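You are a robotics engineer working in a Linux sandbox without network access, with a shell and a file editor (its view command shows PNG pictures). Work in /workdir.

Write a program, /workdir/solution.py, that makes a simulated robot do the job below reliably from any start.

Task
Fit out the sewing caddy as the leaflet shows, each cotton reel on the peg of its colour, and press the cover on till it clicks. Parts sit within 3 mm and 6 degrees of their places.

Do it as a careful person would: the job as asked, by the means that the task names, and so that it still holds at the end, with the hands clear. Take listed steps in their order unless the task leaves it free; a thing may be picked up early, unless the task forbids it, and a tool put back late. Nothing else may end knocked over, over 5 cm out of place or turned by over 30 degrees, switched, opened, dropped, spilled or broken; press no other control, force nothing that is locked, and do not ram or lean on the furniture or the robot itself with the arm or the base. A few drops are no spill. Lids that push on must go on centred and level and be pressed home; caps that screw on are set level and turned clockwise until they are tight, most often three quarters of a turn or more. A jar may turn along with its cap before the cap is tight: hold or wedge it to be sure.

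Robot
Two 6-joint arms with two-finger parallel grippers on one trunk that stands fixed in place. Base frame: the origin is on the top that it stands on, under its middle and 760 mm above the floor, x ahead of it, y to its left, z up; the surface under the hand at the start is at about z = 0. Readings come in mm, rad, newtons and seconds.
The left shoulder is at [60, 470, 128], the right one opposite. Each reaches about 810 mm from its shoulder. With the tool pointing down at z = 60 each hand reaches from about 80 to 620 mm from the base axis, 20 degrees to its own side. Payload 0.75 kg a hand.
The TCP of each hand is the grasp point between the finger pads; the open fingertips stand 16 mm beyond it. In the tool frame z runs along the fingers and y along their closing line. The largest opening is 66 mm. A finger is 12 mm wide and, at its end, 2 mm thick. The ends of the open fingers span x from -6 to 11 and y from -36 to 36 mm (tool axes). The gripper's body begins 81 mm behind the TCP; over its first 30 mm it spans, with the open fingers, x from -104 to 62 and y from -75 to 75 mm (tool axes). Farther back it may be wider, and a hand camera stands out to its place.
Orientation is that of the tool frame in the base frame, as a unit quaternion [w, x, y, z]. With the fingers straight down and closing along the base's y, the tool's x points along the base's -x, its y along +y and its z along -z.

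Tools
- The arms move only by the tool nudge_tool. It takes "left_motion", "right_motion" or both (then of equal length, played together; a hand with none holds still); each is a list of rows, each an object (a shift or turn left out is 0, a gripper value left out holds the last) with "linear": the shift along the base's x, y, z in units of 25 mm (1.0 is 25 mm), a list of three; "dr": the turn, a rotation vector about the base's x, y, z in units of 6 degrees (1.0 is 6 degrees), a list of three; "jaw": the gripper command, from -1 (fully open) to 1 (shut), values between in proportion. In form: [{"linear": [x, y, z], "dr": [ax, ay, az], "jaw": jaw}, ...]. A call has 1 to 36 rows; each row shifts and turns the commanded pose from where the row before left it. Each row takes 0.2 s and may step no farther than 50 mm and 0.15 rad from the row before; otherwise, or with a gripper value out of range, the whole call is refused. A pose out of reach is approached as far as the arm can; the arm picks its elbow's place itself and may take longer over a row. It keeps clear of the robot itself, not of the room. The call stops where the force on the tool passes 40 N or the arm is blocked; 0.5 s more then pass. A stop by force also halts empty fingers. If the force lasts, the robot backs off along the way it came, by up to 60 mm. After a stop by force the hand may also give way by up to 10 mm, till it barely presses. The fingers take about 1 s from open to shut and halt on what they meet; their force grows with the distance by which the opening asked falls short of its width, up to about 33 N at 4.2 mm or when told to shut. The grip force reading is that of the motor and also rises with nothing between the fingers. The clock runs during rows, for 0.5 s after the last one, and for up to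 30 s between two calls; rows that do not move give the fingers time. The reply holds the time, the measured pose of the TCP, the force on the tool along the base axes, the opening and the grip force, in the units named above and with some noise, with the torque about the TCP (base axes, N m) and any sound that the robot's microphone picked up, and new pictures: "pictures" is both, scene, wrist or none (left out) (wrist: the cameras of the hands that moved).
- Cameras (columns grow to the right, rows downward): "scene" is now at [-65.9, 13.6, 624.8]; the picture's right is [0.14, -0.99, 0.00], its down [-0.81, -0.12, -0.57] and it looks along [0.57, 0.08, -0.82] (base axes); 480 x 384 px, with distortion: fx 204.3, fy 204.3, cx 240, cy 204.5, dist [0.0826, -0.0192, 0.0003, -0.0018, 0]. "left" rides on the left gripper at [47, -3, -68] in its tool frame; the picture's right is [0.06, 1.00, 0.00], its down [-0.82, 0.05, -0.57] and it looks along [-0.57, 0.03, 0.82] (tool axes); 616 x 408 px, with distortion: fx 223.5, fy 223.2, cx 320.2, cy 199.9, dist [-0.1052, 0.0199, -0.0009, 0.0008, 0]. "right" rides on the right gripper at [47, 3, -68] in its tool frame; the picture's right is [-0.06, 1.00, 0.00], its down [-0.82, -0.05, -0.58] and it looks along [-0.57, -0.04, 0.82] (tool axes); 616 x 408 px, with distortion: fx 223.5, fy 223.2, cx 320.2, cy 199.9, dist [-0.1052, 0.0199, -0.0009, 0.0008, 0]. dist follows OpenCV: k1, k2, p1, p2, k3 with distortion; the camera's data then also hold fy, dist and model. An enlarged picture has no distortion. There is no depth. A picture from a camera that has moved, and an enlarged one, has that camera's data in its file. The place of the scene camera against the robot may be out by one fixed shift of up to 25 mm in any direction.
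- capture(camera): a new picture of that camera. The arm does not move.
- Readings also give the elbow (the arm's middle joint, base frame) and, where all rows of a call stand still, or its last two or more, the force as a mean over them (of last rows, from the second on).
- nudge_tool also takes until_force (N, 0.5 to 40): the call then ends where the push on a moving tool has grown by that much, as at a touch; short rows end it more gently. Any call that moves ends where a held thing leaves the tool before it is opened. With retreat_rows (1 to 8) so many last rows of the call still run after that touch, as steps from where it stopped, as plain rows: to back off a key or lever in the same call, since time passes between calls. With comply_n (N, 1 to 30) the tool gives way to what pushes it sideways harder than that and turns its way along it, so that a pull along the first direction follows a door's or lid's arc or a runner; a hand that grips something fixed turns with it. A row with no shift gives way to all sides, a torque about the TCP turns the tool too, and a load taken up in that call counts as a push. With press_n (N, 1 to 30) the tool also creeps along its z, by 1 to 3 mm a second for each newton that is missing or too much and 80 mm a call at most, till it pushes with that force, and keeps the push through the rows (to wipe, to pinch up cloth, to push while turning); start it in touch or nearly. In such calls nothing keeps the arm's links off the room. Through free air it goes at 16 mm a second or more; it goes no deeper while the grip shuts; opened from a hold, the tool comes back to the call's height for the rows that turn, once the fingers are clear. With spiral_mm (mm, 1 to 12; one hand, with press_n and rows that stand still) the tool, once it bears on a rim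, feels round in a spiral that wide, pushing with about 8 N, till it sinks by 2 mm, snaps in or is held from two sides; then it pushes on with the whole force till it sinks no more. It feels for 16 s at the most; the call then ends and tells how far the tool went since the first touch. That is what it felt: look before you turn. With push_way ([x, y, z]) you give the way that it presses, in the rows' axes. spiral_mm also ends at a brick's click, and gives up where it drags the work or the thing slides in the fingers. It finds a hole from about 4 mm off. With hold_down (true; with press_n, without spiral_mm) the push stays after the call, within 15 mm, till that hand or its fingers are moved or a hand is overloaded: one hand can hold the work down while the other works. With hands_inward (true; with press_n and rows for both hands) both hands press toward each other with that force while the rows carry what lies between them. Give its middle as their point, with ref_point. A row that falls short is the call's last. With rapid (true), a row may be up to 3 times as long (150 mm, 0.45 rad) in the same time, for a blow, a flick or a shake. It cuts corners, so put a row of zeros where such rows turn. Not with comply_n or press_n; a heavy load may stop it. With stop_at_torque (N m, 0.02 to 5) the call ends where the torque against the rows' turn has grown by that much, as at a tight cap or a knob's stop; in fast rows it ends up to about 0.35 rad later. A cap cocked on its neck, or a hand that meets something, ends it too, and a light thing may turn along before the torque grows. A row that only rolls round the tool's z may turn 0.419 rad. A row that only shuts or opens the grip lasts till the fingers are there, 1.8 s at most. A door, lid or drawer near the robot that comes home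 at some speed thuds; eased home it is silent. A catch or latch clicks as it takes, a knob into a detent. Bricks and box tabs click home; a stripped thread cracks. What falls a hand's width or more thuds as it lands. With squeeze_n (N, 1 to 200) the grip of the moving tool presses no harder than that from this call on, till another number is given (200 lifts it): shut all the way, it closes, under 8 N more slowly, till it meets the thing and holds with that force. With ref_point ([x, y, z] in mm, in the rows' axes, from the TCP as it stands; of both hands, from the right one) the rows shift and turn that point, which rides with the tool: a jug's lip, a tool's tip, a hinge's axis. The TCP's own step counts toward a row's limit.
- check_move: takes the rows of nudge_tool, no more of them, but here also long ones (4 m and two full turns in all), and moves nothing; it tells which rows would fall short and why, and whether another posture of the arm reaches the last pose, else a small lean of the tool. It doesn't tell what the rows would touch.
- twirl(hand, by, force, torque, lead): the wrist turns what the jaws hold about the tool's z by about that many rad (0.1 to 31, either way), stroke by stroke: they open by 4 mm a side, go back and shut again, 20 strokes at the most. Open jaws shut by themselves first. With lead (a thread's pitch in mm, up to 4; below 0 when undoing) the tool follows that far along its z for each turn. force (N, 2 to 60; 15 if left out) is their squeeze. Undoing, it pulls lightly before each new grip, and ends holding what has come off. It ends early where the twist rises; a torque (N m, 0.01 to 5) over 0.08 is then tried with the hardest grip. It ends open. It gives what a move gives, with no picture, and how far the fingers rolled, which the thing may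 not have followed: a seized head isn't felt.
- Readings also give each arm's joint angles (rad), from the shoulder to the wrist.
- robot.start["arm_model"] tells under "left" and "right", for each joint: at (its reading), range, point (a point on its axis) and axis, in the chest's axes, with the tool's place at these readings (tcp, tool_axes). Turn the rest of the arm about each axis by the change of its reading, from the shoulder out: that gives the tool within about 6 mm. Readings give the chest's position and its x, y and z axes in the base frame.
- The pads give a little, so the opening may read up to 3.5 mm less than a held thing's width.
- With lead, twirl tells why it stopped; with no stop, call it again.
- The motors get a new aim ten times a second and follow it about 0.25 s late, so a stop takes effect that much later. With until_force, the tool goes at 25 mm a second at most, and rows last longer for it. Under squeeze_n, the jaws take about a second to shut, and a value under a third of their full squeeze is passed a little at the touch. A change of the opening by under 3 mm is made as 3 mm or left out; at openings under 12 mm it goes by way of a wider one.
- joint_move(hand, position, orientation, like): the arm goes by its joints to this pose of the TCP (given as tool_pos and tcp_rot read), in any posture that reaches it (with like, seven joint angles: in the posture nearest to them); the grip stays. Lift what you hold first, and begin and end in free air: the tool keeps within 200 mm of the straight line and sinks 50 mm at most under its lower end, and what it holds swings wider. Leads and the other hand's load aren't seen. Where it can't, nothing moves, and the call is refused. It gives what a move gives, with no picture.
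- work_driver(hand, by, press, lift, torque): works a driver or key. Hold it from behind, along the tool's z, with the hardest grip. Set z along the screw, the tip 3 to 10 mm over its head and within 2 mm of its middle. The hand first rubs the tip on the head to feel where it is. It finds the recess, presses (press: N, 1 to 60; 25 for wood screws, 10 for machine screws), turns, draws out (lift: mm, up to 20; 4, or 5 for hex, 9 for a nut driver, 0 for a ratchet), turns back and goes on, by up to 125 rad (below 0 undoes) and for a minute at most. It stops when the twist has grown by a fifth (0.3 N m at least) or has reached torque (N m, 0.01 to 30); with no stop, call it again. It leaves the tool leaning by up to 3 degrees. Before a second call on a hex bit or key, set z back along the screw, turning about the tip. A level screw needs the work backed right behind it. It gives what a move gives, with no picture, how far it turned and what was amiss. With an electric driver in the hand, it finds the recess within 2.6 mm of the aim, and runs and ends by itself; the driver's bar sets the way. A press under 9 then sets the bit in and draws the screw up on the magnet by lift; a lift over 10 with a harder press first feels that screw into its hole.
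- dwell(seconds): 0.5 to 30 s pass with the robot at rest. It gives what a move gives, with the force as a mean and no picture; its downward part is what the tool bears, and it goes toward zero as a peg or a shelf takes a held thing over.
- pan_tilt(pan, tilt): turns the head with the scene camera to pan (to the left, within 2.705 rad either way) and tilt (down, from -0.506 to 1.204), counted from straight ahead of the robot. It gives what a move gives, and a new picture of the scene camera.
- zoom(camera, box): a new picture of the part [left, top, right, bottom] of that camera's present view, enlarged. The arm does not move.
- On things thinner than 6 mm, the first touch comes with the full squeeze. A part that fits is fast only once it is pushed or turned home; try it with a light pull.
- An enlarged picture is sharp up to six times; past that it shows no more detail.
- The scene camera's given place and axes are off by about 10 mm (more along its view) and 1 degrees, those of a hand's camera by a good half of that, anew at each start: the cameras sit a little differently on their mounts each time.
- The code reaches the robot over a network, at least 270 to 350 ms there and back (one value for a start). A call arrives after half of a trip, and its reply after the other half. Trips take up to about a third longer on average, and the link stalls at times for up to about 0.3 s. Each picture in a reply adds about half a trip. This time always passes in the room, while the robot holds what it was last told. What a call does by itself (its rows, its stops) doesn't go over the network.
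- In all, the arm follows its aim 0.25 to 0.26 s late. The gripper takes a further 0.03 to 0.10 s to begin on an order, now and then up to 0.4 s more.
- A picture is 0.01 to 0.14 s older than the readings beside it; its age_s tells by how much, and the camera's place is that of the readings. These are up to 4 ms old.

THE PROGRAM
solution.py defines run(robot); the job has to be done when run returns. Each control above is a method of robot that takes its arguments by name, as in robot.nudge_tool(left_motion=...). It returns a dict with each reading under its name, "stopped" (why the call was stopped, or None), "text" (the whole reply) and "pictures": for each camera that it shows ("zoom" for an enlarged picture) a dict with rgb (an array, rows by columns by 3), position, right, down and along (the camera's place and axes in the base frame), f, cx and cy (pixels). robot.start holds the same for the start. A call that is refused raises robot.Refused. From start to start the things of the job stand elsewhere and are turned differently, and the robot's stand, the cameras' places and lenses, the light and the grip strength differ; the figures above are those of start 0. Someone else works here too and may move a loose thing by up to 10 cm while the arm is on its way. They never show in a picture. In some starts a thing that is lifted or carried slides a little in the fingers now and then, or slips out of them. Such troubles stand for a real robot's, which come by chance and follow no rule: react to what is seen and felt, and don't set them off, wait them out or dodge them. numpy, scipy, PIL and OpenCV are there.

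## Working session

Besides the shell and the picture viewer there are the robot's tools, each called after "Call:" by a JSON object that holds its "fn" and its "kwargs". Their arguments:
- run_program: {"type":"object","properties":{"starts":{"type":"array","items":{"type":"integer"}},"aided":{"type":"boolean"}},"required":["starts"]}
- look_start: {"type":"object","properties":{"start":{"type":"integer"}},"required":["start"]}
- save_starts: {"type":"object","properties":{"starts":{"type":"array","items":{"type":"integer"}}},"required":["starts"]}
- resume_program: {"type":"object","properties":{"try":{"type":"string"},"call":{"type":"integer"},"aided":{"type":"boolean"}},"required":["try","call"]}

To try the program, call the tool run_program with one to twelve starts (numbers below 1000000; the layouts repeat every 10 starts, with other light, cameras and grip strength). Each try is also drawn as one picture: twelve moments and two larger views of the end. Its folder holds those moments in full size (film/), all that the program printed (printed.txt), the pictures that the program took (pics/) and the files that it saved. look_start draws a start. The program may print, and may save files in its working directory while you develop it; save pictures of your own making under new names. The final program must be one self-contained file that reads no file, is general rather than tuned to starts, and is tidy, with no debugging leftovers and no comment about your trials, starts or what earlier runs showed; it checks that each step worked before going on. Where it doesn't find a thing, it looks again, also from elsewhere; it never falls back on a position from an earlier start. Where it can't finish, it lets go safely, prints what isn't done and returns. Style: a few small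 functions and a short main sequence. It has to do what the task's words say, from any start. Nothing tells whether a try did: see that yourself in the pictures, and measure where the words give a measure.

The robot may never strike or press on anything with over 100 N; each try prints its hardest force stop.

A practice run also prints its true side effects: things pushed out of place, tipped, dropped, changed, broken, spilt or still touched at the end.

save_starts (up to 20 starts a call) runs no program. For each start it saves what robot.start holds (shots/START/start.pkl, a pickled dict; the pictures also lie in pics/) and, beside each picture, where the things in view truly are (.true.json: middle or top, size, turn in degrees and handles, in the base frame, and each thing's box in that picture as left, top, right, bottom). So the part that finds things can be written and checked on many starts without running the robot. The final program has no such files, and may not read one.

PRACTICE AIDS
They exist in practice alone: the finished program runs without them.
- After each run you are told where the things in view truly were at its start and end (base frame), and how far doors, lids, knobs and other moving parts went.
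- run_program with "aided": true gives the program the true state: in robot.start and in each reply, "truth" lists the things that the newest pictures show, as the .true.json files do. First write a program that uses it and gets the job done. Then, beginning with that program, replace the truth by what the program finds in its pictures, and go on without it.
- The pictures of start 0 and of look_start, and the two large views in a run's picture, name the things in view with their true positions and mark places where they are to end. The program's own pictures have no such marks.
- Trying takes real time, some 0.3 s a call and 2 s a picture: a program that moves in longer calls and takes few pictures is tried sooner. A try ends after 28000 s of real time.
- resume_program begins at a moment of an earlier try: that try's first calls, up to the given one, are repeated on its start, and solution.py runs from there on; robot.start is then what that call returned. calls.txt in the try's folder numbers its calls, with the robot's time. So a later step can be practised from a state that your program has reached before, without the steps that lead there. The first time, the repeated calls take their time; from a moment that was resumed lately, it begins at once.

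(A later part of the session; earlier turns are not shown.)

```bash
cd /workdir; cat src/30_vision.py src/35_find.py
```

```text
# ---------------------------------------------------------------- seeing

Fit = namedtuple('Fit', 'pose share count info')


def likeness(rgb, colour):
    """How well pixels match a colour index (or an array of them), from 0 to 1."""
    hsv = cv2.cvtColor(rgb.reshape(-1, 1, 3), cv2.COLOR_RGB2HSV).reshape(rgb.shape)
    hue, width, low, high = np.moveaxis(RANGES[colour], -1, 0)
    margins = ((width - abs((hsv[..., 0] - hue + 180) % 360 - 180)) / 5,
               (hsv[..., 1] - low) / .12, (high - hsv[..., 1]) / .12, (hsv[..., 2] - 15) / 12)
    return np.prod([np.clip(m + .5, 0, 1) for m in margins], axis=0)


def contrast(inside, outside, colour):
    """How well pairs of pixels match the two sides of an edge of a colour, from -1 to 1."""
    like = likeness(inside, colour)
    step = np.clip(6 * np.log((inside.sum(axis=-1) + 24) / (outside.sum(axis=-1) + 24)), -1, 1)
    plain = like - likeness(outside, colour)
    return np.select([colour == DARK, colour == WHITE, colour == LIGHT, colour >= GREY],
                     [-step, np.maximum(plain, like * step), like * step, like * abs(step) ** .5], plain)


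class Shot:
    """A picture, the pose of its camera, and the things that may hide others in it."""

    def __init__(self, picture, camera, gains=np.ones(3)):
        self.rgb = cv2.GaussianBlur(np.float32(picture['rgb'] * gains), (0, 0), .7)
        self.size = np.array(self.rgb.shape[1::-1])
        self.f = np.array([picture['f'], picture.get('fy', picture['f'])])
        self.middle = np.array([picture['cx'], picture['cy']]) - .5
        self.dist = np.array(picture.get('dist', np.zeros(5)), float)
        self.camera, self.gains, self.blockers = camera, gains, []

    @property
    def eye(self):
        return self.camera[:3, 3]

    def project(self, points):
        local = (points - self.eye) @ self.camera[:3, :3]
        ab = local[..., :2] / np.maximum(local[..., 2:], 1e-3)
        ab /= np.maximum(1, np.linalg.norm(ab, axis=-1, keepdims=True) / 2.2)
        a, b = ab[..., 0], ab[..., 1]
        k1, k2, p1, p2 = self.dist[:4]
        r2 = a * a + b * b
        k = 1 + k1 * r2 + k2 * r2 * r2 + 2 * p1 * b + 2 * p2 * a
        return self.middle + self.f * np.stack([a * k + p2 * r2, b * k + p1 * r2], axis=-1)

    def on_level(self, pixels, z):
        """The points at height z that show at these pixels."""
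        ab = cv2.undistortPoints((pixels[:, None] - self.middle) / self.f, np.eye(3), self.dist)
        rays = np.c_[ab[:, 0], np.ones(len(ab))] @ self.camera[:3, :3].T
        return self.eye + rays * (z - self.eye[2]) / rays[:, 2:]

    def within(self, pixels, margin=3):
        return ((pixels > margin) & (pixels < self.size - 1 - margin)).all(axis=-1)

    def sample(self, pixels):
        return cv2.remap(self.rgb, pixels.astype(np.float32), None, cv2.INTER_LINEAR,
                         borderMode=cv2.BORDER_REPLICATE)

    def patch(self, point, half, scale):
        """A small picture that looks right at a point, at scale px to the mm and half mm each way."""
        along, n = unit(point - self.eye), int(half * scale)
        right = unit(np.cross(self.camera[:3, 1], along))
        camera = self.camera.copy()
        camera[:3, :3] = np.c_[right, np.cross(along, right), along]
        steps = (np.arange(-2 * n, 2 * n) + .5) / (2 * scale)
        pixels = self.project(point + steps[:, None, None] * camera[:3, 1] + steps[:, None] * right)
        rgb = cv2.resize(self.sample(pixels), (2 * n, 2 * n), interpolation=cv2.INTER_AREA)
        patch = Shot({'rgb': rgb, 'f': scale * np.linalg.norm(point - self.eye), 'cx': n, 'cy': n}, camera)
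        patch.blockers = self.blockers
        return patch

    def paint(self, things, window):
        """Draws things within a window of pixels: the face at each pixel, and those faces."""
        faces = []
        for shape, T in things:
            front = shape.facing(apply(inverse(T), self.eye))
            faces.append((apply(T, shape.quads[front]), shape.normal[front] @ T[:3, :3].T,
                          shape.colour[:-1][front]))
        quads, normals, colours = map(np.concatenate, zip(*faces))
        depth, corners = (quads - self.eye) @ self.camera[:3, 2], self.project(quads)
        drawn = ((corners.max(axis=1) > window[0]) & (corners.min(axis=1) < window[1])).all(axis=1)
        drawn = np.flatnonzero(drawn & (depth.min(axis=1) > 1))
        canvas = np.full(self.rgb.shape[:2], -1, np.int32)
        corners = np.round(corners * 8).astype(np.int32)
        for i in drawn[np.argsort(-depth[drawn].max(axis=1))]:
            cv2.fillConvexPoly(canvas, corners[i], int(i), shift=3)
        return canvas, np.r_[quads[:, 0], [Z]], np.r_[normals, [0 * Z]], np.r_[colours, NONE]

    def index(self, pixels):
        return tuple(np.round(np.clip(pixels, 0, self.size - 1)).astype(int).T[::-1])

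    def edges(self, shape, T, close=False):
        """The edges of a shape at pose T that stand out in this picture, in the shape's frame."""
        edges = shape.edges(apply(inverse(T), self.eye), close)
        points = apply(T, edges[0])
        pixels, _, out = self.frame(points, edges[1] @ T[:3, :3].T)
        seen = self.within(pixels)
        if seen.any():
            window = pixels[seen].min(axis=0) - 3, pixels[seen].max(axis=0) + 3
            canvas, corner, normal, colour = self.paint([(shape, T)] + self.blockers, window)
            for side in (-2, 0, 2):
                face = canvas[self.index(pixels + side * out)]
                seen &= ((corner[face] - points) * normal[face]).sum(axis=1) < (3 if side else .8)
            seen &= (colour[face] != edges[2]) | (edges[2] >= DARK) | close
        return tuple(column[seen] for column in edges)

    def frame(self, points, tangents):
        """Pixels of edge points, and the picture's directions along and out of the edges."""
        pixels = self.project(points)
        along = unit(self.project(points + .1 * tangents) - pixels)
        return pixels, along, along[..., ::-1] * [-1, 1]

    def offsets(self, edges, T, reach, close=False):
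        """How far out from each expected edge the real one lies (px), and if there is one."""
        points, tangents, colours = edges
        pixels, along, out = self.frame(apply(T, points), tangents @ T[:3, :3].T)
        steps = np.arange(-reach - 2, reach + 2.1, .5)
        line = pixels[:, None] + steps[:, None] * out[:, None]
        rgb = sum(self.sample(line + k * along[:, None]) for k in (-1.3, 0, 1.3)) / 3
        slope = np.linalg.norm(rgb[:, 6:-2] - rgb[:, 2:-6], axis=2)
        slope /= 2 * rgb.mean(axis=(1, 2))[:, None] + 20
        score = slope * (contrast(rgb[:, :-8], rgb[:, 8:], colours[:, None]) + .6 * close)
        steps = steps[4:-4]
        before, peak, after = slope[:, :-2], slope[:, 1:-1], slope[:, 2:]
        score = (score * np.exp(-(steps / reach) ** 2))[:, 1:-1] * (peak >= before) * (peak > after)
        k = np.arange(len(points)), score.argmax(axis=1)
        fine = (before[k] - after[k]) / np.minimum(before[k] - 2 * peak[k] + after[k], -1e-9) / 4
        return steps[1 + k[1]] + np.clip(fine, -.25, .25), (score[k] > .04) & self.within(pixels), out

    def scores(self, shape, T, guesses, width):
        """How well the shape's coloured edges fit the picture at each of many poses like T."""
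        points, tangents, colours = shape.edges(apply(inverse(T), self.eye))
        use = np.flatnonzero(colours != ANY)
        use, scores = use[::len(use) // 250 + 1], []
        for some in np.array_split(guesses, len(guesses) // 1000 + 1):
            turns = some[:, :3, :3].transpose(0, 2, 1)
            pixels, _, out = self.frame(points[use] @ turns + some[:, None, :3, 3], tangents[use] @ turns)
            score = contrast(self.sample(pixels - width * out), self.sample(pixels + width * out), colours[use])
            scores.append((score * self.within(pixels)).mean(axis=1))
        return np.concatenate(scores)

    def agreement(self, shape, T):
        """The share of the shape's surface in view that has the colour it should have."""
        seen = shape.facing(apply(inverse(T), self.eye))[shape.spot_face]
        rgb = self.sample(self.project(apply(T, shape.spot[seen]))[None])[0]
        return likeness(rgb, shape.colour[shape.spot_face[seen]]).mean()

    def showing(self, shape, T):
        """A mask of the pixels at which the shape should show and whose colour agrees."""
        canvas, _, _, colours = self.paint([(shape, T)], (0, self.size))
        mask = canvas >= 0
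        if mask.any():
            mask[mask] = likeness(self.rgb[mask], np.minimum(colours[canvas[mask]], ANY)) > .3
        return cv2.dilate(np.uint8(mask), np.ones((5, 5)))


def fit(shots, shape, prior, cov, start=None, reaches=(7, 5, 3, 2), close=False):
    """The pose at which the shape's edges best match the pictures, given a rough one."""
    T, stiff = prior if start is None else start, np.linalg.inv(cov)
    for n, reach in enumerate(reaches):
        if n in (0, len(reaches) - 2):
            edges = [shot.edges(shape, T, close) for shot in shots]
        rows, errors, total = [np.zeros((0, 6))], [np.zeros(0)], 0
        for shot, seen in zip(shots, edges):
            if len(seen[0]):
                offset, found, out = shot.offsets(seen, T, reach, close)
                points = apply(T, seen[0][found])
                slope = np.stack([((shot.project(points + .01 * e) - shot.project(points))
                                   * out[found]).sum(axis=1) * 100 for e in (X, Y, Z)], axis=1)
                rows.append(np.c_[slope, np.cross(points - T[:3, 3], slope)])
                errors.append(offset[found])
                total += len(found)
        rows, errors, step = np.concatenate(rows), np.concatenate(errors), np.zeros(6)
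        for scale in np.array([1, .5, .3, .3]) * reach:
            weight = 1 / (1 + ((errors - rows @ step) / scale) ** 2) ** 2
            info = rows.T @ (rows * weight[:, None])
            step = np.linalg.solve(info + stiff, rows.T @ (weight * errors) + stiff @ gap(T, prior))
        T = moved(T, step)
    count = int((abs(errors - rows @ step) < 1).sum())
    return Fit(T, count / max(total, 1), count, info)


def search(shot, shape, prior, cov, draws=1500, tries=4):
    """As fit, where the rough pose may be too far off for its edges to be found from there."""
    steps = np.random.default_rng(0).multivariate_normal(np.zeros(6), cov, draws)
    guesses = poses(prior[:3, 3] + steps[:, :3],
                    Rotation.from_rotvec(steps[:, 3:]) * Rotation.from_matrix(prior[:3, :3]))
    starts = [prior, *guesses[np.argsort(-shot.scores(shape, prior, guesses, 4))[:tries]]]
    return max((fit([shot], shape, prior, cov, start, (10, 7, 5, 3, 2)) for start in starts),
               key=lambda found: found.count * found.share)


# ---------------------------------------------------------------- finding things

BOARD = np.array([[-100, -365], [245, 327]])
BOARD_TOP = 9.2
WORK_AREA = np.mgrid[-310:331:160, -420:521:235, 0:61:60].reshape(3, -1).T
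TILTS = [pose(turn=2 * np.pi * k / count * Z) @ pose(turn=tilt * DEG * Y)
         for tilt, count in ((0, 1), (20, 8), (42, 12), (65, 16), (90, 24)) for k in range(count)]


def floor_under(point):
    return BOARD_TOP * ((point[..., :2] > BOARD[0]) & (point[..., :2] < BOARD[1])).all(axis=-1)


def in_work_area(point):
    """Whether a point lies in reach before the leaflet and the robot."""
    x, y = point[..., 0], point[..., 1]
    return (x > np.where(y > 80, -300, -190)) & (x < np.where(y > 150, 325, 255)) & (y > -420) & (y < 520)


def white_balance(shot):
    """The gains that make the board's mat grey in a picture of the caddy."""
    points = np.mgrid[-90:235:8, -150:320:8, 9:10].reshape(3, -1).T
    pixels = shot.project(points)
    rgb = shot.sample(pixels[shot.within(pixels)][None])[0]
    rgb = rgb[rgb.min(axis=1) > .6 * rgb.max(axis=1)]
    return shot.gains * [.98, 1, 1.02] / np.median(rgb / rgb.mean(axis=1, keepdims=True), axis=0)


def grain(rgb, *maps):
    """Edges as complex numbers: the size tells how clear each is, the angle is twice its own."""
    layers = np.dstack([np.log(rgb + 8), *(cv2.GaussianBlur(m, (0, 0), .8) / 2 for m in maps)])
    gx, gy = (cv2.Sobel(layers, -1, *order) for order in ((1, 0), (0, 1)))
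    edge = ((gx + 1j * gy) ** 2).sum(axis=2)
    return edge / (abs(edge) + .5)


def blobs(shot, kind, most, explained):
    """Points at the middles of the clearest patches that have a part's colour and size."""
    colour, radius, _ = kind.mark
    radius *= shot.f[0] / np.linalg.norm(shot.on_level(shot.size[None] / 2, 0) - shot.eye) / 3
    like = likeness(shot.rgb, colour) * (1 - explained) * (abs(grain(shot.rgb)) if colour == GREY else 1)
    like = cv2.resize(like, None, fx=1 / 3, fy=1 / 3, interpolation=cv2.INTER_AREA)
    response = np.subtract(*(cv2.GaussianBlur(like, (0, 0), k * radius) for k in (.6, 1.5)))
    peaks = (response == cv2.dilate(response, np.ones((int(radius) + 3,) * 2))) & (response > .04)
    pixels = np.argwhere(peaks)[np.argsort(-response[peaks])][:, ::-1] * 3. + 1
    points = shot.on_level(pixels, 20) if len(pixels) else np.zeros((0, 3))
    return points[in_work_area(points)][:most]


class Window:
    """The edges and colours round a point of a picture, over which a part's likeness is slid."""

    def __init__(self, shot, kind, point, reach):
        self.kind, self.scale = kind, 1.2
        self.shot = shot.patch(point, np.linalg.norm(kind.half) * 1.7 + reach, self.scale)
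        self.colours = np.unique(kind.shape.colour[kind.shape.spot_face])
        light = np.log(self.shot.rgb.sum(axis=2) + 24)
        dark = np.clip(4 * (cv2.GaussianBlur(light, (0, 0), 4) - light), 0, 1)
        maps = [dark if c == DARK else likeness(self.shot.rgb, c) for c in self.colours]
        edges = grain(self.shot.rgb, *(m for m, c in zip(maps, self.colours) if c < DARK))
        self.maps = np.float32([edges.real, edges.imag, *maps])

    def slide(self, T, reach):
        """The merit of the best shift of pose T across the view, and the shifted pose."""
        shape, n = self.kind.shape, int(reach * self.scale)
        windows = np.lib.stride_tricks.sliding_window_view(self.maps, (2 * n + 1,) * 2, (1, 2))

        def total(channels, pixels, weights):
            column, row = np.clip(np.round(pixels).astype(int) - n, 0, windows.shape[1] - 1).T
            return np.maximum(np.tensordot(np.float32(weights), windows[channels, row, column], 1), 0)

        eye = apply(inverse(T), self.shot.eye)
        points, tangents, _ = shape.edges(eye)
        pixels, _, out = self.shot.frame(apply(T, points), tangents @ T[:3, :3].T)
        angle = (out @ [1, 1j]) ** 2 / len(out)
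        merit = total(np.repeat([0, 1], len(out)), np.r_[pixels, pixels], np.r_[angle.real, angle.imag])
        weight = (unit(eye - shape.spot) * shape.normal[shape.spot_face]).sum(axis=1)
        seen = weight > .2
        colour = np.searchsorted(self.colours, shape.colour[shape.spot_face[seen]])
        weight = weight[seen] / np.sqrt(np.bincount(colour, weight[seen]))[colour]
        merit *= total(2 + colour, self.shot.project(apply(T, shape.spot[seen])), weight / weight.sum()) ** 1.5
        merit *= min(len(out) / self.kind.outline, 1) ** .5
        row, column = np.unravel_index(merit.argmax(), merit.shape)
        return merit.max(), pose(self.shot.camera[:3, :2] @ [column - n, row - n] / self.scale) @ T


def resting(kind, T, eye):
    """Pose T, slid along the line of sight until the part rests on what is under it."""
    T, ray = T.copy(), T[:3, 3] - eye
    for _ in range(2):
        T[:3, 3] += ray * (floor_under(T[:3, 3]) + kind.depth(T) - T[2, 3]) / ray[2]
    return T


def slack(kind, T, shift, height, tilt):
    """The covariance of a part's rough pose; a round part's turn about its axis does not show."""
    cov = spread(shift, shift, height, tilt, tilt, tilt)
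    if kind.round:
        cov[3:, 3:] -= .999 * cov[3, 3] * np.outer(T[:3, 2], T[:3, 2])
    return cov


def identify(shot, kind, point, reach=12):
    """The merit and the pose with which a round part best explains the picture near a point."""
    def rated(T, reach):
        merit, T = window.slide(T, reach)
        leaning = .9 - .06 * kind.half[2] / kind.half[0]
        return merit * (1.1 if T[2, 2] > .998 else 1 if abs(T[2, 2]) < .15 else leaning), T

    window = Window(shot, kind, point, reach)
    rough = [rated(resting(kind, pose(point - T[:3, :3] @ kind.mark[2]) @ T, shot.eye), reach) for T in TILTS]
    results = [(0, rough[0][1])]
    for k, (merit, T) in enumerate(rough[:1] + sorted(rough[1:], key=first, reverse=True)[:3]):
        if merit > .08:
            T = resting(kind, T, shot.eye)
            found = fit([shot.patch(T[:3, 3], 45, 1.6)], kind.shape, T, slack(kind, T, 4, 2, 8 if k else .2),
                        reaches=(4, 3, 2, 2))
            results.append((rated(found.pose, 1)[0] * found.share ** .3, found.pose))
    return max(results, key=first)


def first(pair):
    return pair[0]


def long_parts(shot, kind, explained):
    """Merits and poses of a long part, tried beside every long straight edge in the picture."""
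    _, beside, ridge = kind.mark
    grey = cv2.normalize(np.log(shot.rgb[..., 0] + 8), None, 0, 255, cv2.NORM_MINMAX, cv2.CV_8U)
    ends = cv2.createLineSegmentDetector().detect(grey)[0].reshape(-1, 2, 2).astype(float)
    ends = ends[explained[shot.index(ends.mean(axis=1))] == 0]
    ends = shot.on_level(ends.reshape(-1, 2), kind.foot + kind.half[2] + ridge[2]).reshape(-1, 2, 3)
    grid = np.array([(side * beside + x, y, 0) for side in (1, -1) for x in (-2, 0, 2) for y in range(-84, 85, 4)])
    rough, tried = [], []
    for a, b in ends:
        if np.linalg.norm(b - a) > 25 and in_work_area((a + b) / 2):
            for turn in np.arange(2 // len(kind.turns)) * np.pi + np.arctan2(*(b - a)[1::-1]) + np.pi / 2:
                T = pose((a + b) / 2 - ridge, turn * Z)
                guesses = poses(apply(T, grid), Rotation.from_rotvec([turn * Z] * len(grid)))
                scores = shot.scores(kind.shape, T, guesses, 2)
                rough.append((scores.max(), guesses[scores.argmax()]))
    for _, T in sorted(rough, key=first, reverse=True):
        if len(tried) < 10 and all(np.linalg.norm(gap(T, other)[:3]) > 4 for other in tried):
            tried.append(T)
            found = fit([shot], kind.shape, T, spread(4, 4, 1, .3, .3, 2), reaches=(6, 4, 3, 2))
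            yield found.share * shot.agreement(kind.shape, found.pose), found.pose


def recognise(shot, wanted, known):
    """Finds the wanted parts, where the known things do not already explain the picture."""
    explained, wanted, found = np.zeros(shot.rgb.shape[:2], np.uint8), list(wanted), []
    for shape, T in known:
        explained |= shot.showing(shape, T)
    for group in ([RACK], [COVER], [LONG], [SHORT], [kind for kind in wanted if kind.round]):
        candidates = []
        for kind in filter(wanted.__contains__, dict.fromkeys(group)):
            if kind.round:
                points = blobs(shot, kind, 30 if kind is BOBBIN else 6, explained)
                candidates += [(*identify(shot, kind, point), kind) for point in points]
            else:
                candidates += [(*pair, kind) for pair in long_parts(shot, kind, explained)]
        for merit, T, kind in sorted(candidates, key=first, reverse=True):
            if kind in wanted and merit > (.12 if kind.round else .35):
                own = shot.showing(kind.shape, T)
                if (own & explained).sum() < .5 * own.sum():
                    wanted.remove(kind)
                    found.append((kind, T, merit))
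                    explained |= own
    return found, explained
```

```bash
cd /workdir; cat src/40_arm.py src/50_setup.py src/55_plan.py
```

```text
# ---------------------------------------------------------------- the arms

JOINTS = [0, 1, 3, 4, 5, 6]
UPPER_ARM, FOREARM, HAND = np.array([59.55, 0, 300]), 300, 199.75
SAG = np.array([0, 39, 34, 100, 75, 0]) * 1e-6      # rad by which a joint gives, per mm of lever
FRICTION = np.array([4.5, 10.3, 8, .6, .5, 3]) * 1e-3 # rad by which a joint trails its command
LEARNING = np.array([0, .3, .3, .5, .5, 0])         # share of a joint's miss that is made up for
WIDEST = 66

# Sections of a finger from its tip back: z, then x from and to, then y beyond half the opening.
FINGER = ((15.6, -1.4, 8.5, 0, 2), (-10, -10.7, 13.7, 2.6, 13.2), (-25, -16.2, 16.7, 4.1, 19.8),
          (-50, -25.3, 21.8, 6.7, 30.7))


def jaw(opening):
    return max(1 - 2 * float(opening) / WIDEST, -1)


def fingers(opening):
    faces = []
    for side in (1, -1):
        rings = [[(x, side * (opening / 2 + y), z)
                  for x, y in ((x0, y0), (x1, y0), (x1, y1), (x0, y1))[::side]]
                 for z, x0, x1, y0, y1 in FINGER]
        faces += loft(rings, 'dark none none')
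    return Shape(faces, 1.5)


def camera_of(picture):
    axes = np.array([picture['right'], picture['down'], picture['along']]).T
    return pose(picture['position'], Rotation.from_matrix(axes).as_rotvec())


def box_round(wide, points, least=60):
    """The box of a wide view that holds the points, as far as they are in view."""
    pixels = np.clip(wide.project(points), 0, wide.size)
    low, high = pixels.min(axis=0), pixels.max(axis=0)
    half = wide.size / 2 * min(max(*((high - low) / wide.size), least / wide.size[1]), 1)
    middle = np.clip((low + high) / 2, half, wide.size - half)
    return [int(v) for v in np.r_[middle - half, middle + half]]


def enlarge(robot, head, points):
    picture = robot.zoom(camera='scene', box=box_round(head, points))['pictures']['zoom']
    return Shot(picture, head.camera, head.gains)


def mosaic(robot, head, points):
    """A sharp picture of all the points in the head's view, pieced together from enlarged ones."""
    pixels, tile = np.clip(head.project(points), 0, head.size), head.size // 6
    low, high = pixels.min(axis=0), pixels.max(axis=0)
    low, high = np.minimum(low, head.size - tile), np.maximum(high - tile, 0)
    counts = np.ceil(abs(high - low) / (.85 * tile)).astype(int) + 1
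    pictures = [robot.zoom(camera='scene', box=[int(v) for v in np.r_[corner, corner + tile]])['pictures']['zoom']
                for corner in itertools.product(*map(np.linspace, low, high, counts))]
    f = min(5.5 * head.f[0], 1200)
    scales = np.array([[f / p['f']] for p in pictures])
    corners = -scales * [(p['cx'], p['cy']) for p in pictures]
    origin = corners.min(axis=0)
    size = tuple(((corners + scales * head.size).max(axis=0) - origin).astype(int))
    ramps = [np.minimum(np.arange(1, n + 1), np.arange(n, 0, -1)) for n in head.size[::-1]]
    weight, total = np.float32(np.minimum.outer(*ramps))[..., None], 1e-6
    for picture, scale, corner in zip(pictures, scales, corners):
        warp = np.c_[scale * np.eye(2), corner - origin + (scale - 1) / 2]
        total = total + cv2.warpAffine(np.dstack([picture['rgb'] * weight, weight]), warp, size)
    whole = {'rgb': total[..., :3] / total[..., 3:], 'f': f, 'cx': -origin[0], 'cy': -origin[1]}
    return Shot(whole, head.camera, head.gains)


class Arm:
    """One arm, with the errors of its base, its joints and its camera's mount as far as known."""

    def __init__(self, robot, side, base):
        self.robot, self.side, self.base = robot, side, base
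        model = robot.start['arm_model'][side]
        self.root = np.add(robot.start['chest position'], model['point'][1])
        self.limits = np.array(model['range'])[JOINTS]
        self.error = np.zeros(15)
        self.cov = np.diag(np.r_[20, 20, 4, np.array([2, .6, .8, 3.5, 2, 2]) * DEG,
                                 6, 4, 12, np.full(3, .6 * DEG)] ** 2)
        self.note(robot.start)
        self.lens = robot.start['pictures'][side]
        self.mount = inverse(self.reading) @ camera_of(self.lens)
        self.command, self.bias, self.gains = None, np.zeros(6), np.ones(3)

    def chain(self, q):
        """Tool poses in the robot's own frame for rows of joint angles."""
        q = np.atleast_2d(q)
        upper = Rotation.from_euler('ZY', np.c_[-q[:, 0], q[:, 1]])
        fore = upper * Rotation.from_rotvec(q[:, 2:3] * Y)
        tool = fore * Rotation.from_euler('ZYZ', q[:, 3:] * [-1, 1, -1])
        return poses(self.root + upper.apply(UPPER_ARM) + fore.apply(FOREARM * Z)
                     + tool.apply(HAND * Z), tool)

    def unchain(self, T):
        """The joint angles for tool poses in the robot's own frame; out of reach, it stretches."""
        T = np.reshape(T, (-1, 4, 4))
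        x, y, z = (T[:, :3, 3] - HAND * T[:, :3, 2] - self.root).T
        upper, far = np.linalg.norm(UPPER_ARM), np.sqrt(x * x + y * y + z * z)
        heading, slope = np.arctan2(y, x), np.arctan2(np.hypot(x, y), z)
        up, down = (np.arccos(np.clip((a * a + far * far - b * b) / (2 * a * far), -1, 1))
                    for a, b in ((upper, FOREARM), (FOREARM, upper)))
        shoulder = slope - up - np.arctan2(UPPER_ARM[0], UPPER_ARM[2])
        fore = Rotation.from_euler('ZY', np.c_[heading, slope + down])
        wrist = (fore.inv() * Rotation.from_matrix(T[:, :3, :3])).as_euler('ZYZ')
        return np.c_[-heading, shoulder, slope + down - shoulder, wrist * [-1, 1, -1]]

    def joints(self, goals):
        return self.unchain(inverse(pose(self.error[:3]) @ self.base) @ goals) - self.error[3:9]

    def tools(self, path):
        return pose(self.error[:3]) @ self.base @ self.chain(path + self.error[3:9])

    def frames(self, error):
        """Where the tool and its camera are, given these errors."""
        tool = pose(error[:3]) @ self.base @ self.chain(self.q + error[3:9])[0]
        return tool, tool @ moved(self.mount, error[9:])

    @property
    def tool(self):
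        return self.frames(self.error)[0]

    @property
    def shoulder(self):
        return apply(self.base, self.root) + self.error[:3]

    def bearing(self, point):
        return np.arctan2(*(point - self.shoulder)[1::-1])

    def note(self, reply):
        w, *xyz = reply[f'{self.side}_tcp_rot']
        self.reading = pose(reply[f'{self.side}_tool_pos'], Rotation.from_quat([*xyz, w]).as_rotvec())
        self.q = self.unchain(self.reading)[0]
        self.opening, self.reply = reply[f'{self.side}_gripper_width'], reply

    def send(self, rows, **options):
        self.note(self.robot.nudge_tool(**{f'{self.side}_motion': rows}, **options))
        return self.reply['stopped']

    def sagging(self, q):
        """The commands at which the joints rest at angles q."""
        def height(angles):
            return (self.chain(angles) @ [0, 0, -110, 1])[:, 2]
        levers = np.stack([height(q + d) - height(q) for d in 1e-3 * np.eye(6)], axis=1) * 1e3
        return q + SAG * levers + self.bias

    def anchor(self):
        """Sets the commanded pose anew, so that it is known; to be done in free air."""
        self.command = self.chain(self.sagging(self.q[None]))[0]
        x, y, z, w = Rotation.from_matrix(self.command[:3, :3]).as_quat().tolist()
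        self.note(self.robot.joint_move(hand=self.side, position=self.command[:3, 3].tolist(),
                                        orientation=[w, x, y, z]))

    def route(self, goals, pace):
        """Joint angles row by row: along straight lines, or by the joints where the tool turns far."""
        here, path, t = self.tool, [self.q], np.linspace(0, 1, 41)[:, None]
        for goal in goals:
            step = gap(here, goal)
            if np.linalg.norm(step[3:]) < .2:
                fine = self.joints(np.array([moved(here, step * k) for k in t]))
            else:
                T = self.chain(path[-1] + t * (self.joints(goal) - path[-1]))
                T[:, 2, 3] = np.maximum(T[:, 2, 3], np.linspace(T[0, 2, 3], T[-1, 2, 3], len(T)))
                fine = self.unchain(T)
            T = self.chain(fine)
            shifts = np.linalg.norm(np.diff(T[:, :3, 3], axis=0), axis=1)
            turns = np.linalg.norm(np.diff(T[:, :3, :3], axis=0), axis=(1, 2)) / np.sqrt(2)
            cost = np.r_[0, np.cumsum(np.maximum(shifts / pace, turns / .11) + 1e-6)]
            marks = np.linspace(0, cost[-1], int(cost[-1]) + 2)[1:]
            path += list(np.transpose([np.interp(marks, cost, angles) for angles in fine.T]))
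            here = goal

    def follow(self, path, opening=None, free=True, **options):
        """Follows rows of joint angles, leading each joint by its sag and friction; tells of a stop."""
        leads = list(itertools.accumulate(np.diff(path, axis=0), initial=np.zeros(6),
                                          func=lambda lead, step: np.clip(lead + step / .001, -1, 1)))
        leads = np.array(leads[1:] + [leads[-1]] * 2 + [leads[-1] * [0, 0, 0, 1, 1, 1]])
        rows = []
        for T in self.chain(self.sagging(np.r_[path[1:], [path[-1]] * 3]) + leads * FRICTION):
            step, self.command = gap(self.command, T), T
            parts = int(max(np.linalg.norm(step[:3]) / 49, np.linalg.norm(step[3:]) / .149)) + 1
            rows += [{'linear': (step[:3] / 25 / parts).tolist(),
                      'dr': (step[3:] / (6 * DEG) / parts).tolist()}] * parts
        if opening is not None:
            rows[0] = {**rows[0], 'jaw': jaw(opening)}
        for start in range(0, len(rows), 36):
            if self.send(rows[start:start + 36], **options):
                self.command = self.chain(self.sagging(self.q[None]))[0]
                return self.reply['stopped']
        if free:
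            self.bias = np.clip(self.bias + (path[-1] - self.q) * LEARNING, -.03, .03)
        return None

    def go(self, *goals, pace=32, **options):
        return self.follow(self.route(goals, pace), **options)

    def ease(self, point, target, **options):
        """Brings a point of the tool a short way to a target by the wrist, which has little friction.

        The shoulder helps where the height has to change.
        """
        def state(angles):
            T = self.frames(self.error + np.r_[0, 0, 0, angles - self.q, np.zeros(6)])[0]
            return np.r_[apply(T, point), 100 * gap(tool, T)[5]]

        tool, q = self.tool, self.q.copy()
        sinks = abs(target[2] - apply(tool, point)[2]) > 1.5
        joints, rows = [1, 3, 4, 5][1 - sinks:], [2, 0, 1, 3][1 - sinks:]
        for _ in range(2):
            J = np.array([state(q + d) - state(q) for d in 1e-4 * np.eye(6)[joints]]).T[rows] * 1e4
            q[joints] += np.linalg.solve(J.T @ J + 100 * np.eye(len(rows)), J.T @ (np.r_[target, 0] - state(q))[rows])
        return self.follow(np.linspace(self.q, q, 2 + sinks), **options)

    def settle(self, goal, point, within):
        """Brings a point of the tool right over its place in the goal."""
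        for attempt in range(8):
            miss = apply(goal, point) - apply(self.tool, point)
            if attempt < 2 and np.linalg.norm(miss) > 3.5:
                self.go(goal, pace=8)
            elif np.linalg.norm(miss[:2]) > within or abs(miss[2]) > 1.5:
                self.ease(point, apply(goal, point))
            else:
                break

    def grip(self, opening, **options):
        self.send([{'jaw': jaw(opening)}], **options)

    def view(self, picture, things=()):
        """A picture of the hand's camera, in which the fingers and these things may hide others."""
        tool, camera = self.frames(self.error)
        shot = Shot(picture, camera, self.gains)
        shot.blockers = [(fingers(self.opening), tool), *things]
        return shot

    def look(self, things=(), points=None):
        """Takes a picture, wide or enlarged on some points."""
        if points is None:
            picture = self.robot.capture(camera=self.side)['pictures'][self.side]
        else:
            box = box_round(self.view(self.lens), points, 80)
            picture = self.robot.zoom(camera=self.side, box=box)['pictures']['zoom']
        self.q = self.unchain(camera_of(picture) @ inverse(self.mount))[0]
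        return self.view(picture, things)

    def calibrate(self, shot, shape, carried=False):
        """Updates the errors from a picture of the caddy or of the fingers; tells if they were seen."""
        def seen(error):
            tool, camera = self.frames(error)
            return shot.camera @ inverse(camera) @ (tool if carried else np.eye(4))

        def slope(error):
            return np.array([gap(seen(error), seen(error + d)) for d in 1e-4 * np.eye(15)]).T * 1e4

        if not carried:
            self.cov[:3, :3] += .3 ** 2 * np.eye(3)
        J, error = slope(self.error), self.error
        cov = J @ self.cov @ J.T + spread(.6, .6, .6, .15, .15, .15)
        rough = np.trace(cov[:3, :3]) > 9
        found = (search if rough else fit)(*(shot if rough else [shot],), shape, seen(error), cov)
        if found.share < .4 or found.count < 40:
            return False
        noise = inverse(found.info / 3 + inverse(100 * cov)) + spread(.15, .15, .15, .07, .07, .07)
        for _ in range(3):
            J = slope(error)
            gain = self.cov @ J.T @ inverse(J @ self.cov @ J.T + noise)
            error = self.error + gain @ (gap(seen(error), found.pose) + J @ (error - self.error))
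        self.error, self.cov = error, self.cov - gain @ J @ self.cov
        return True


# ---------------------------------------------------------------- getting ready

class Unfinished(Exception):
    """A step that could not be done."""


def around(T, *half):
    """The corners of a box about a pose."""
    return apply(T, np.array(list(itertools.product((-1, 1), repeat=3))) * half)


def park(arm):
    """Takes the arm up and out to its own side, clear of the work and of the head's view."""
    heading = arm.bearing(apply(arm.base, arm.root * [1, 1.2, 1] + 300 * X))
    rest = aim(apply(pose(arm.shoulder, heading * Z), [270, 0, 170]), heading, 0)
    if np.linalg.norm(gap(arm.tool, rest)) > 25:
        arm.go(raised(arm.tool, max(230 - arm.tool[2, 3], 0)), rest)


def find_tray(robot):
    """The head's wide view, and the tray's pose as the head sees it from the robot's frame."""
    for pan, tilt in ((.2, 1), (-.2, .9), (.6, .9)):
        picture = robot.pan_tilt(pan=pan, tilt=tilt)['pictures']['scene']
        wide = Shot(picture, camera_of(picture))
        mask = cv2.morphologyEx(np.uint8(likeness(wide.rgb, NAMES.index('tray')) > .5),
                                cv2.MORPH_OPEN, np.ones((3, 3)))
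        outlines = cv2.findContours(mask, cv2.RETR_EXTERNAL, cv2.CHAIN_APPROX_SIMPLE)[0]
        for outline in sorted(outlines, key=cv2.contourArea, reverse=True)[:3]:
            middle, size, angle = cv2.minAreaRect(np.float32(wide.on_level(outline[:, 0], 25)[:, :2]))
            angle = (angle + 90 * (size[0] > size[1]) + 90) % 180 - 90
            guesses = [pose((*middle, 0), (angle + turn) * DEG * Z) for turn in (0, 180)]
            shot = enlarge(robot, wide, around(guesses[0], 120, 160, 30))
            found = max((search(shot, TRAY, T, spread(8, 8, 15, 1, 1, 2)) for T in guesses),
                        key=lambda found: found.count)
            if found.share > .45:
                return wide, found.pose
    raise Unfinished('the tray was not found')


def viewpoint(point, heading, lean, distance):
    """The tool pose whose fingers point at a point from this far."""
    return aim(point, heading, lean) @ pose(-distance * Z)


def calibrate(arm):
    """Shows the hand's camera its own fingers, and the caddy from several sides."""
    inward, bearing = -np.sign(arm.root[1]), arm.bearing(np.zeros(3))
    views = ((0, 10, 170), (50, 15, 140), (-50, 25, 150), (10, 35, 170), (-90, 0, 140), (0, 0, 200))
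    fingers_seen = views_taken = 0
    for turn, lean, distance in views:
        arm.go(viewpoint((0, -30 * inward, 20), bearing + inward * turn * DEG, lean * DEG, distance))
        if fingers_seen < 2:
            shot = arm.look(points=around(arm.tool, 20, 55, 20))
            shot.blockers = []
            fingers_seen += arm.calibrate(shot, fingers(arm.opening), carried=True)
        shot = arm.look()
        if arm.calibrate(shot, TRAY):
            arm.gains, views_taken = white_balance(shot), views_taken + 1
        if views_taken == 4 and fingers_seen:
            return
    raise Unfinished(f'the {arm.side} arm could not be calibrated')


def get_ready(robot):
    """Parks the arms, finds the caddy and takes it as the frame; gives arms and head's view."""
    arms = [Arm(robot, side, np.eye(4)) for side in ('left', 'right')]
    for arm in arms:
        arm.anchor()
        park(arm)
    head, tray = find_tray(robot)
    head.camera = inverse(tray) @ head.camera
    head.gains = white_balance(head)
    for arm in arms:
        arm.base = inverse(pose(tray[:3, 3] * [1, 1, 0], np.arctan2(tray[1, 0], tray[0, 0]) * Z))
        calibrate(arm)
        park(arm)
    return arms, head


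# ---------------------------------------------------------------- planning grasps

Plan = namedtuple('Plan', 'cost arm grasp start seat')
PINCH = np.array([3.5, 0, 13])   # the point of the tool that grips
CLEAR = 85                       # what is carried passes at this height
GRID = np.mgrid[-460:480, -620:640].transpose(1, 2, 0)
MARGINS = ((8, .3), (5, 1), (3, 3), (1, np.inf))  # mm round the hand, and the cost of lacking them
# Boxes of the hand behind its fingers: x from and to, half the width in y, z from and to.
HAND_BOXES = ((-34, 14, 80, -110, -76), (34, 66, 16, -113, -81), (-109, -54, 28, -150, -104),
              (-39, 39, 39, -230, -101), (-34, 24, 45, -80, -52))
HAND_BODY = Shape([face for x0, x1, y, z0, z1 in HAND_BOXES
                   for face in block((x1 - x0) / 2, y, 5, z0, z1, 'dark ' * 3, ((x0 + x1) / 2, 0))], 20)


def hand_points(opening):
    """Points on the surface of the hand."""
    z = np.r_[15.6:-10:-2.5, -10:-52:-5]
    x0, x1, y0, y1 = (np.interp(-z, *np.array(FINGER)[:, [0, k]].T * [[-1], [1]]) for k in range(1, 5))
    points = [np.c_[x0 + t * (x1 - x0), side * (opening / 2 + y), z]
              for t in np.linspace(0, 1, 5) for side in (1, -1) for y in (y0, y1)]
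    for x0, x1, y, z0, z1 in HAND_BOXES:
        box = np.stack(np.meshgrid(*(np.linspace(a, b, (b - a) // 11 + 2)
                                     for a, b in ((x0, x1), (-y, y), (z0, z1)))), axis=-1)
        points.append(box[(box == box.min(axis=(0, 1, 2))).any(axis=-1) | (box == box.max(axis=(0, 1, 2))).any(axis=-1)])
    return np.concatenate(points)


def ground(arms, shot, explained):
    """Heights of the board, the leaflet's stand, the robot, and whatever hides the desk behind."""
    x, y = GRID[..., 0], GRID[..., 1]
    heights = np.maximum(floor_under(GRID), 2.04 * (x - 254) * (y > -275) * (y < 150))
    bodies = [((215, 245), 11, 24), ((215, 305), 11, 24), (arms[0].base[:2, 3], 60, 700)]
    for arm in arms:
        bodies += [(arm.shoulder[:2], 110, 25), (arm.shoulder[:2], 75, 200)]
    for middle, radius, top in bodies:
        heights = np.maximum(heights, top * (np.linalg.norm(GRID - middle, axis=-1) < radius))
    behind = (x > 255) & (y >= 150)
    tint = shot.rgb / (shot.rgb.sum(axis=2, keepdims=True) + 1)
    cells = np.c_[GRID[behind], 0 * x[behind]]
    pixels = shot.project(cells)
    desk = np.median(tint[shot.index(pixels[shot.within(pixels) & (cells[:, 0] < 300)])], axis=0)
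    bare = cv2.medianBlur(np.uint8(np.linalg.norm(tint - desk, axis=2) < .07) | explained, 9)
    hidden = True
    for z in range(0, 240, 8):
        pixels = shot.project(cells + z * Z)
        hidden &= ~shot.within(pixels) | (bare[shot.index(pixels)] == 0)
        heights[behind] += hidden * np.where(shot.within(pixels), 4, 12)
    return heights


def relief(heights, things):
    """The height map with these things on it, widened by each of the margins."""
    tops = np.zeros(heights.shape, np.float32)
    quads = np.concatenate([apply(T, shape.quads) for shape, T in things])
    for quad in quads[np.argsort(quads[..., 2].max(axis=1))]:
        cv2.fillConvexPoly(tops, np.int32(8 * (quad[:, :2] - GRID[0, 0])[:, ::-1]), quad[:, 2].max(), shift=3)
    return [cv2.dilate(np.float32(np.maximum(tops, heights)) + r / 4,
                       cv2.getStructuringElement(cv2.MORPH_ELLIPSE, (2 * r + 1,) * 2)) for r, _ in MARGINS]


def room(body, tools, maps):
    """The least height of a body's points over each map, in each tool pose."""
    points = body @ tools[:, :3, :3].transpose(0, 2, 1) + tools[:, None, :3, 3]
    cells = np.clip(np.round(points[..., :2] - GRID[0, 0]), 0, np.array(GRID.shape[:2]) - 1).astype(int)
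    return np.array([(points[..., 2] - heights[cells[..., 0], cells[..., 1]]).min(axis=1) for heights in maps])


def headroom(tool):
    """How far the tool has to rise for its fingers to pass over everything."""
    return np.maximum(CLEAR + 12 - tool[..., 2, 3], 35)


def backed_off(tool):
    """Tool poses drawn back along the fingers till these pass over everything."""
    out = tool.copy()
    out[..., :3, 3] += tool[..., :3, 2] * headroom(tool)[..., None] / np.minimum(tool[..., 2:3, 2], -.3)
    return out


def strain(arm, tools, opening, maps, lift):
    """The cost of working in each tool pose, from the reach, the joints and the room for the hand."""
    cost = np.where(abs(tools[:, 2, 1]) < .3, 10 * tools[:, 2, 1] ** 2, np.inf)
    for T in (tools, raised(tools, lift), backed_off(tools)):
        q = arm.joints(T)
        reach = np.linalg.norm(T[:, :3, 3] - HAND * T[:, :3, 2] - arm.shoulder, axis=1)
        able = ((q > arm.limits[:, 0] + .15) & (q < arm.limits[:, 1] - .15)).all(axis=1)
        able &= (reach < 597) & (q[:, 4] > .3) & (abs(q[:, 3]) < 2) & (T[:, 2, 2] < -.45)
        cost += np.where(able, (np.maximum(reach - 540, 0) / 70) ** 2 + q ** 2 @ [0, 0, 0, .05, 0, .02], np.inf)
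    able = np.isfinite(cost)
    rooms = room(hand_points(opening), tools[able], maps)
    cost[able] += np.where(rooms.T < 0, [penalty for _, penalty in MARGINS], 0).sum(axis=1)
    return cost


def level(kind, T):
    """The same pose of a round part, spun so that its y axis is level."""
    return T @ pose(turn=np.arctan2(T[2, 1], T[2, 0]) * Z) if kind.round and T[2, 2] < .999 else T


def plan(arms, kind, start, seat, maps):
    """The best way for an arm to take a part from one pose to another in a single grasp."""
    starts = np.array([level(kind, start @ end) @ turn for end in kind.ends for turn in kind.turns])
    seats, plans = level(kind, seat) @ kind.turns, []
    usual = 15 if seat[2, 2] > .5 else 75
    for lean, shallow in itertools.product(range(usual - 75, usual + 46, 5), (0, 2.5)):
        grasp = aim(kind.grip, kind.heading, lean * DEG) @ pose(-PINCH - shallow * Z)
        for arm in arms:
            pick, put = (strain(arm, T @ grasp, min(kind.width + spare, WIDEST), maps, CLEAR + kind.half[2] - T[0, 2, 3])
                         for T, spare in ((starts, 12), (seats, 5)))
            cost = pick.min() + put.min() + ((lean - usual) / 35) ** 2 + shallow
            plans.append(Plan(cost, arm, grasp, starts[pick.argmin()], seats[put.argmin()]))
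    return min(plans, key=first)
```

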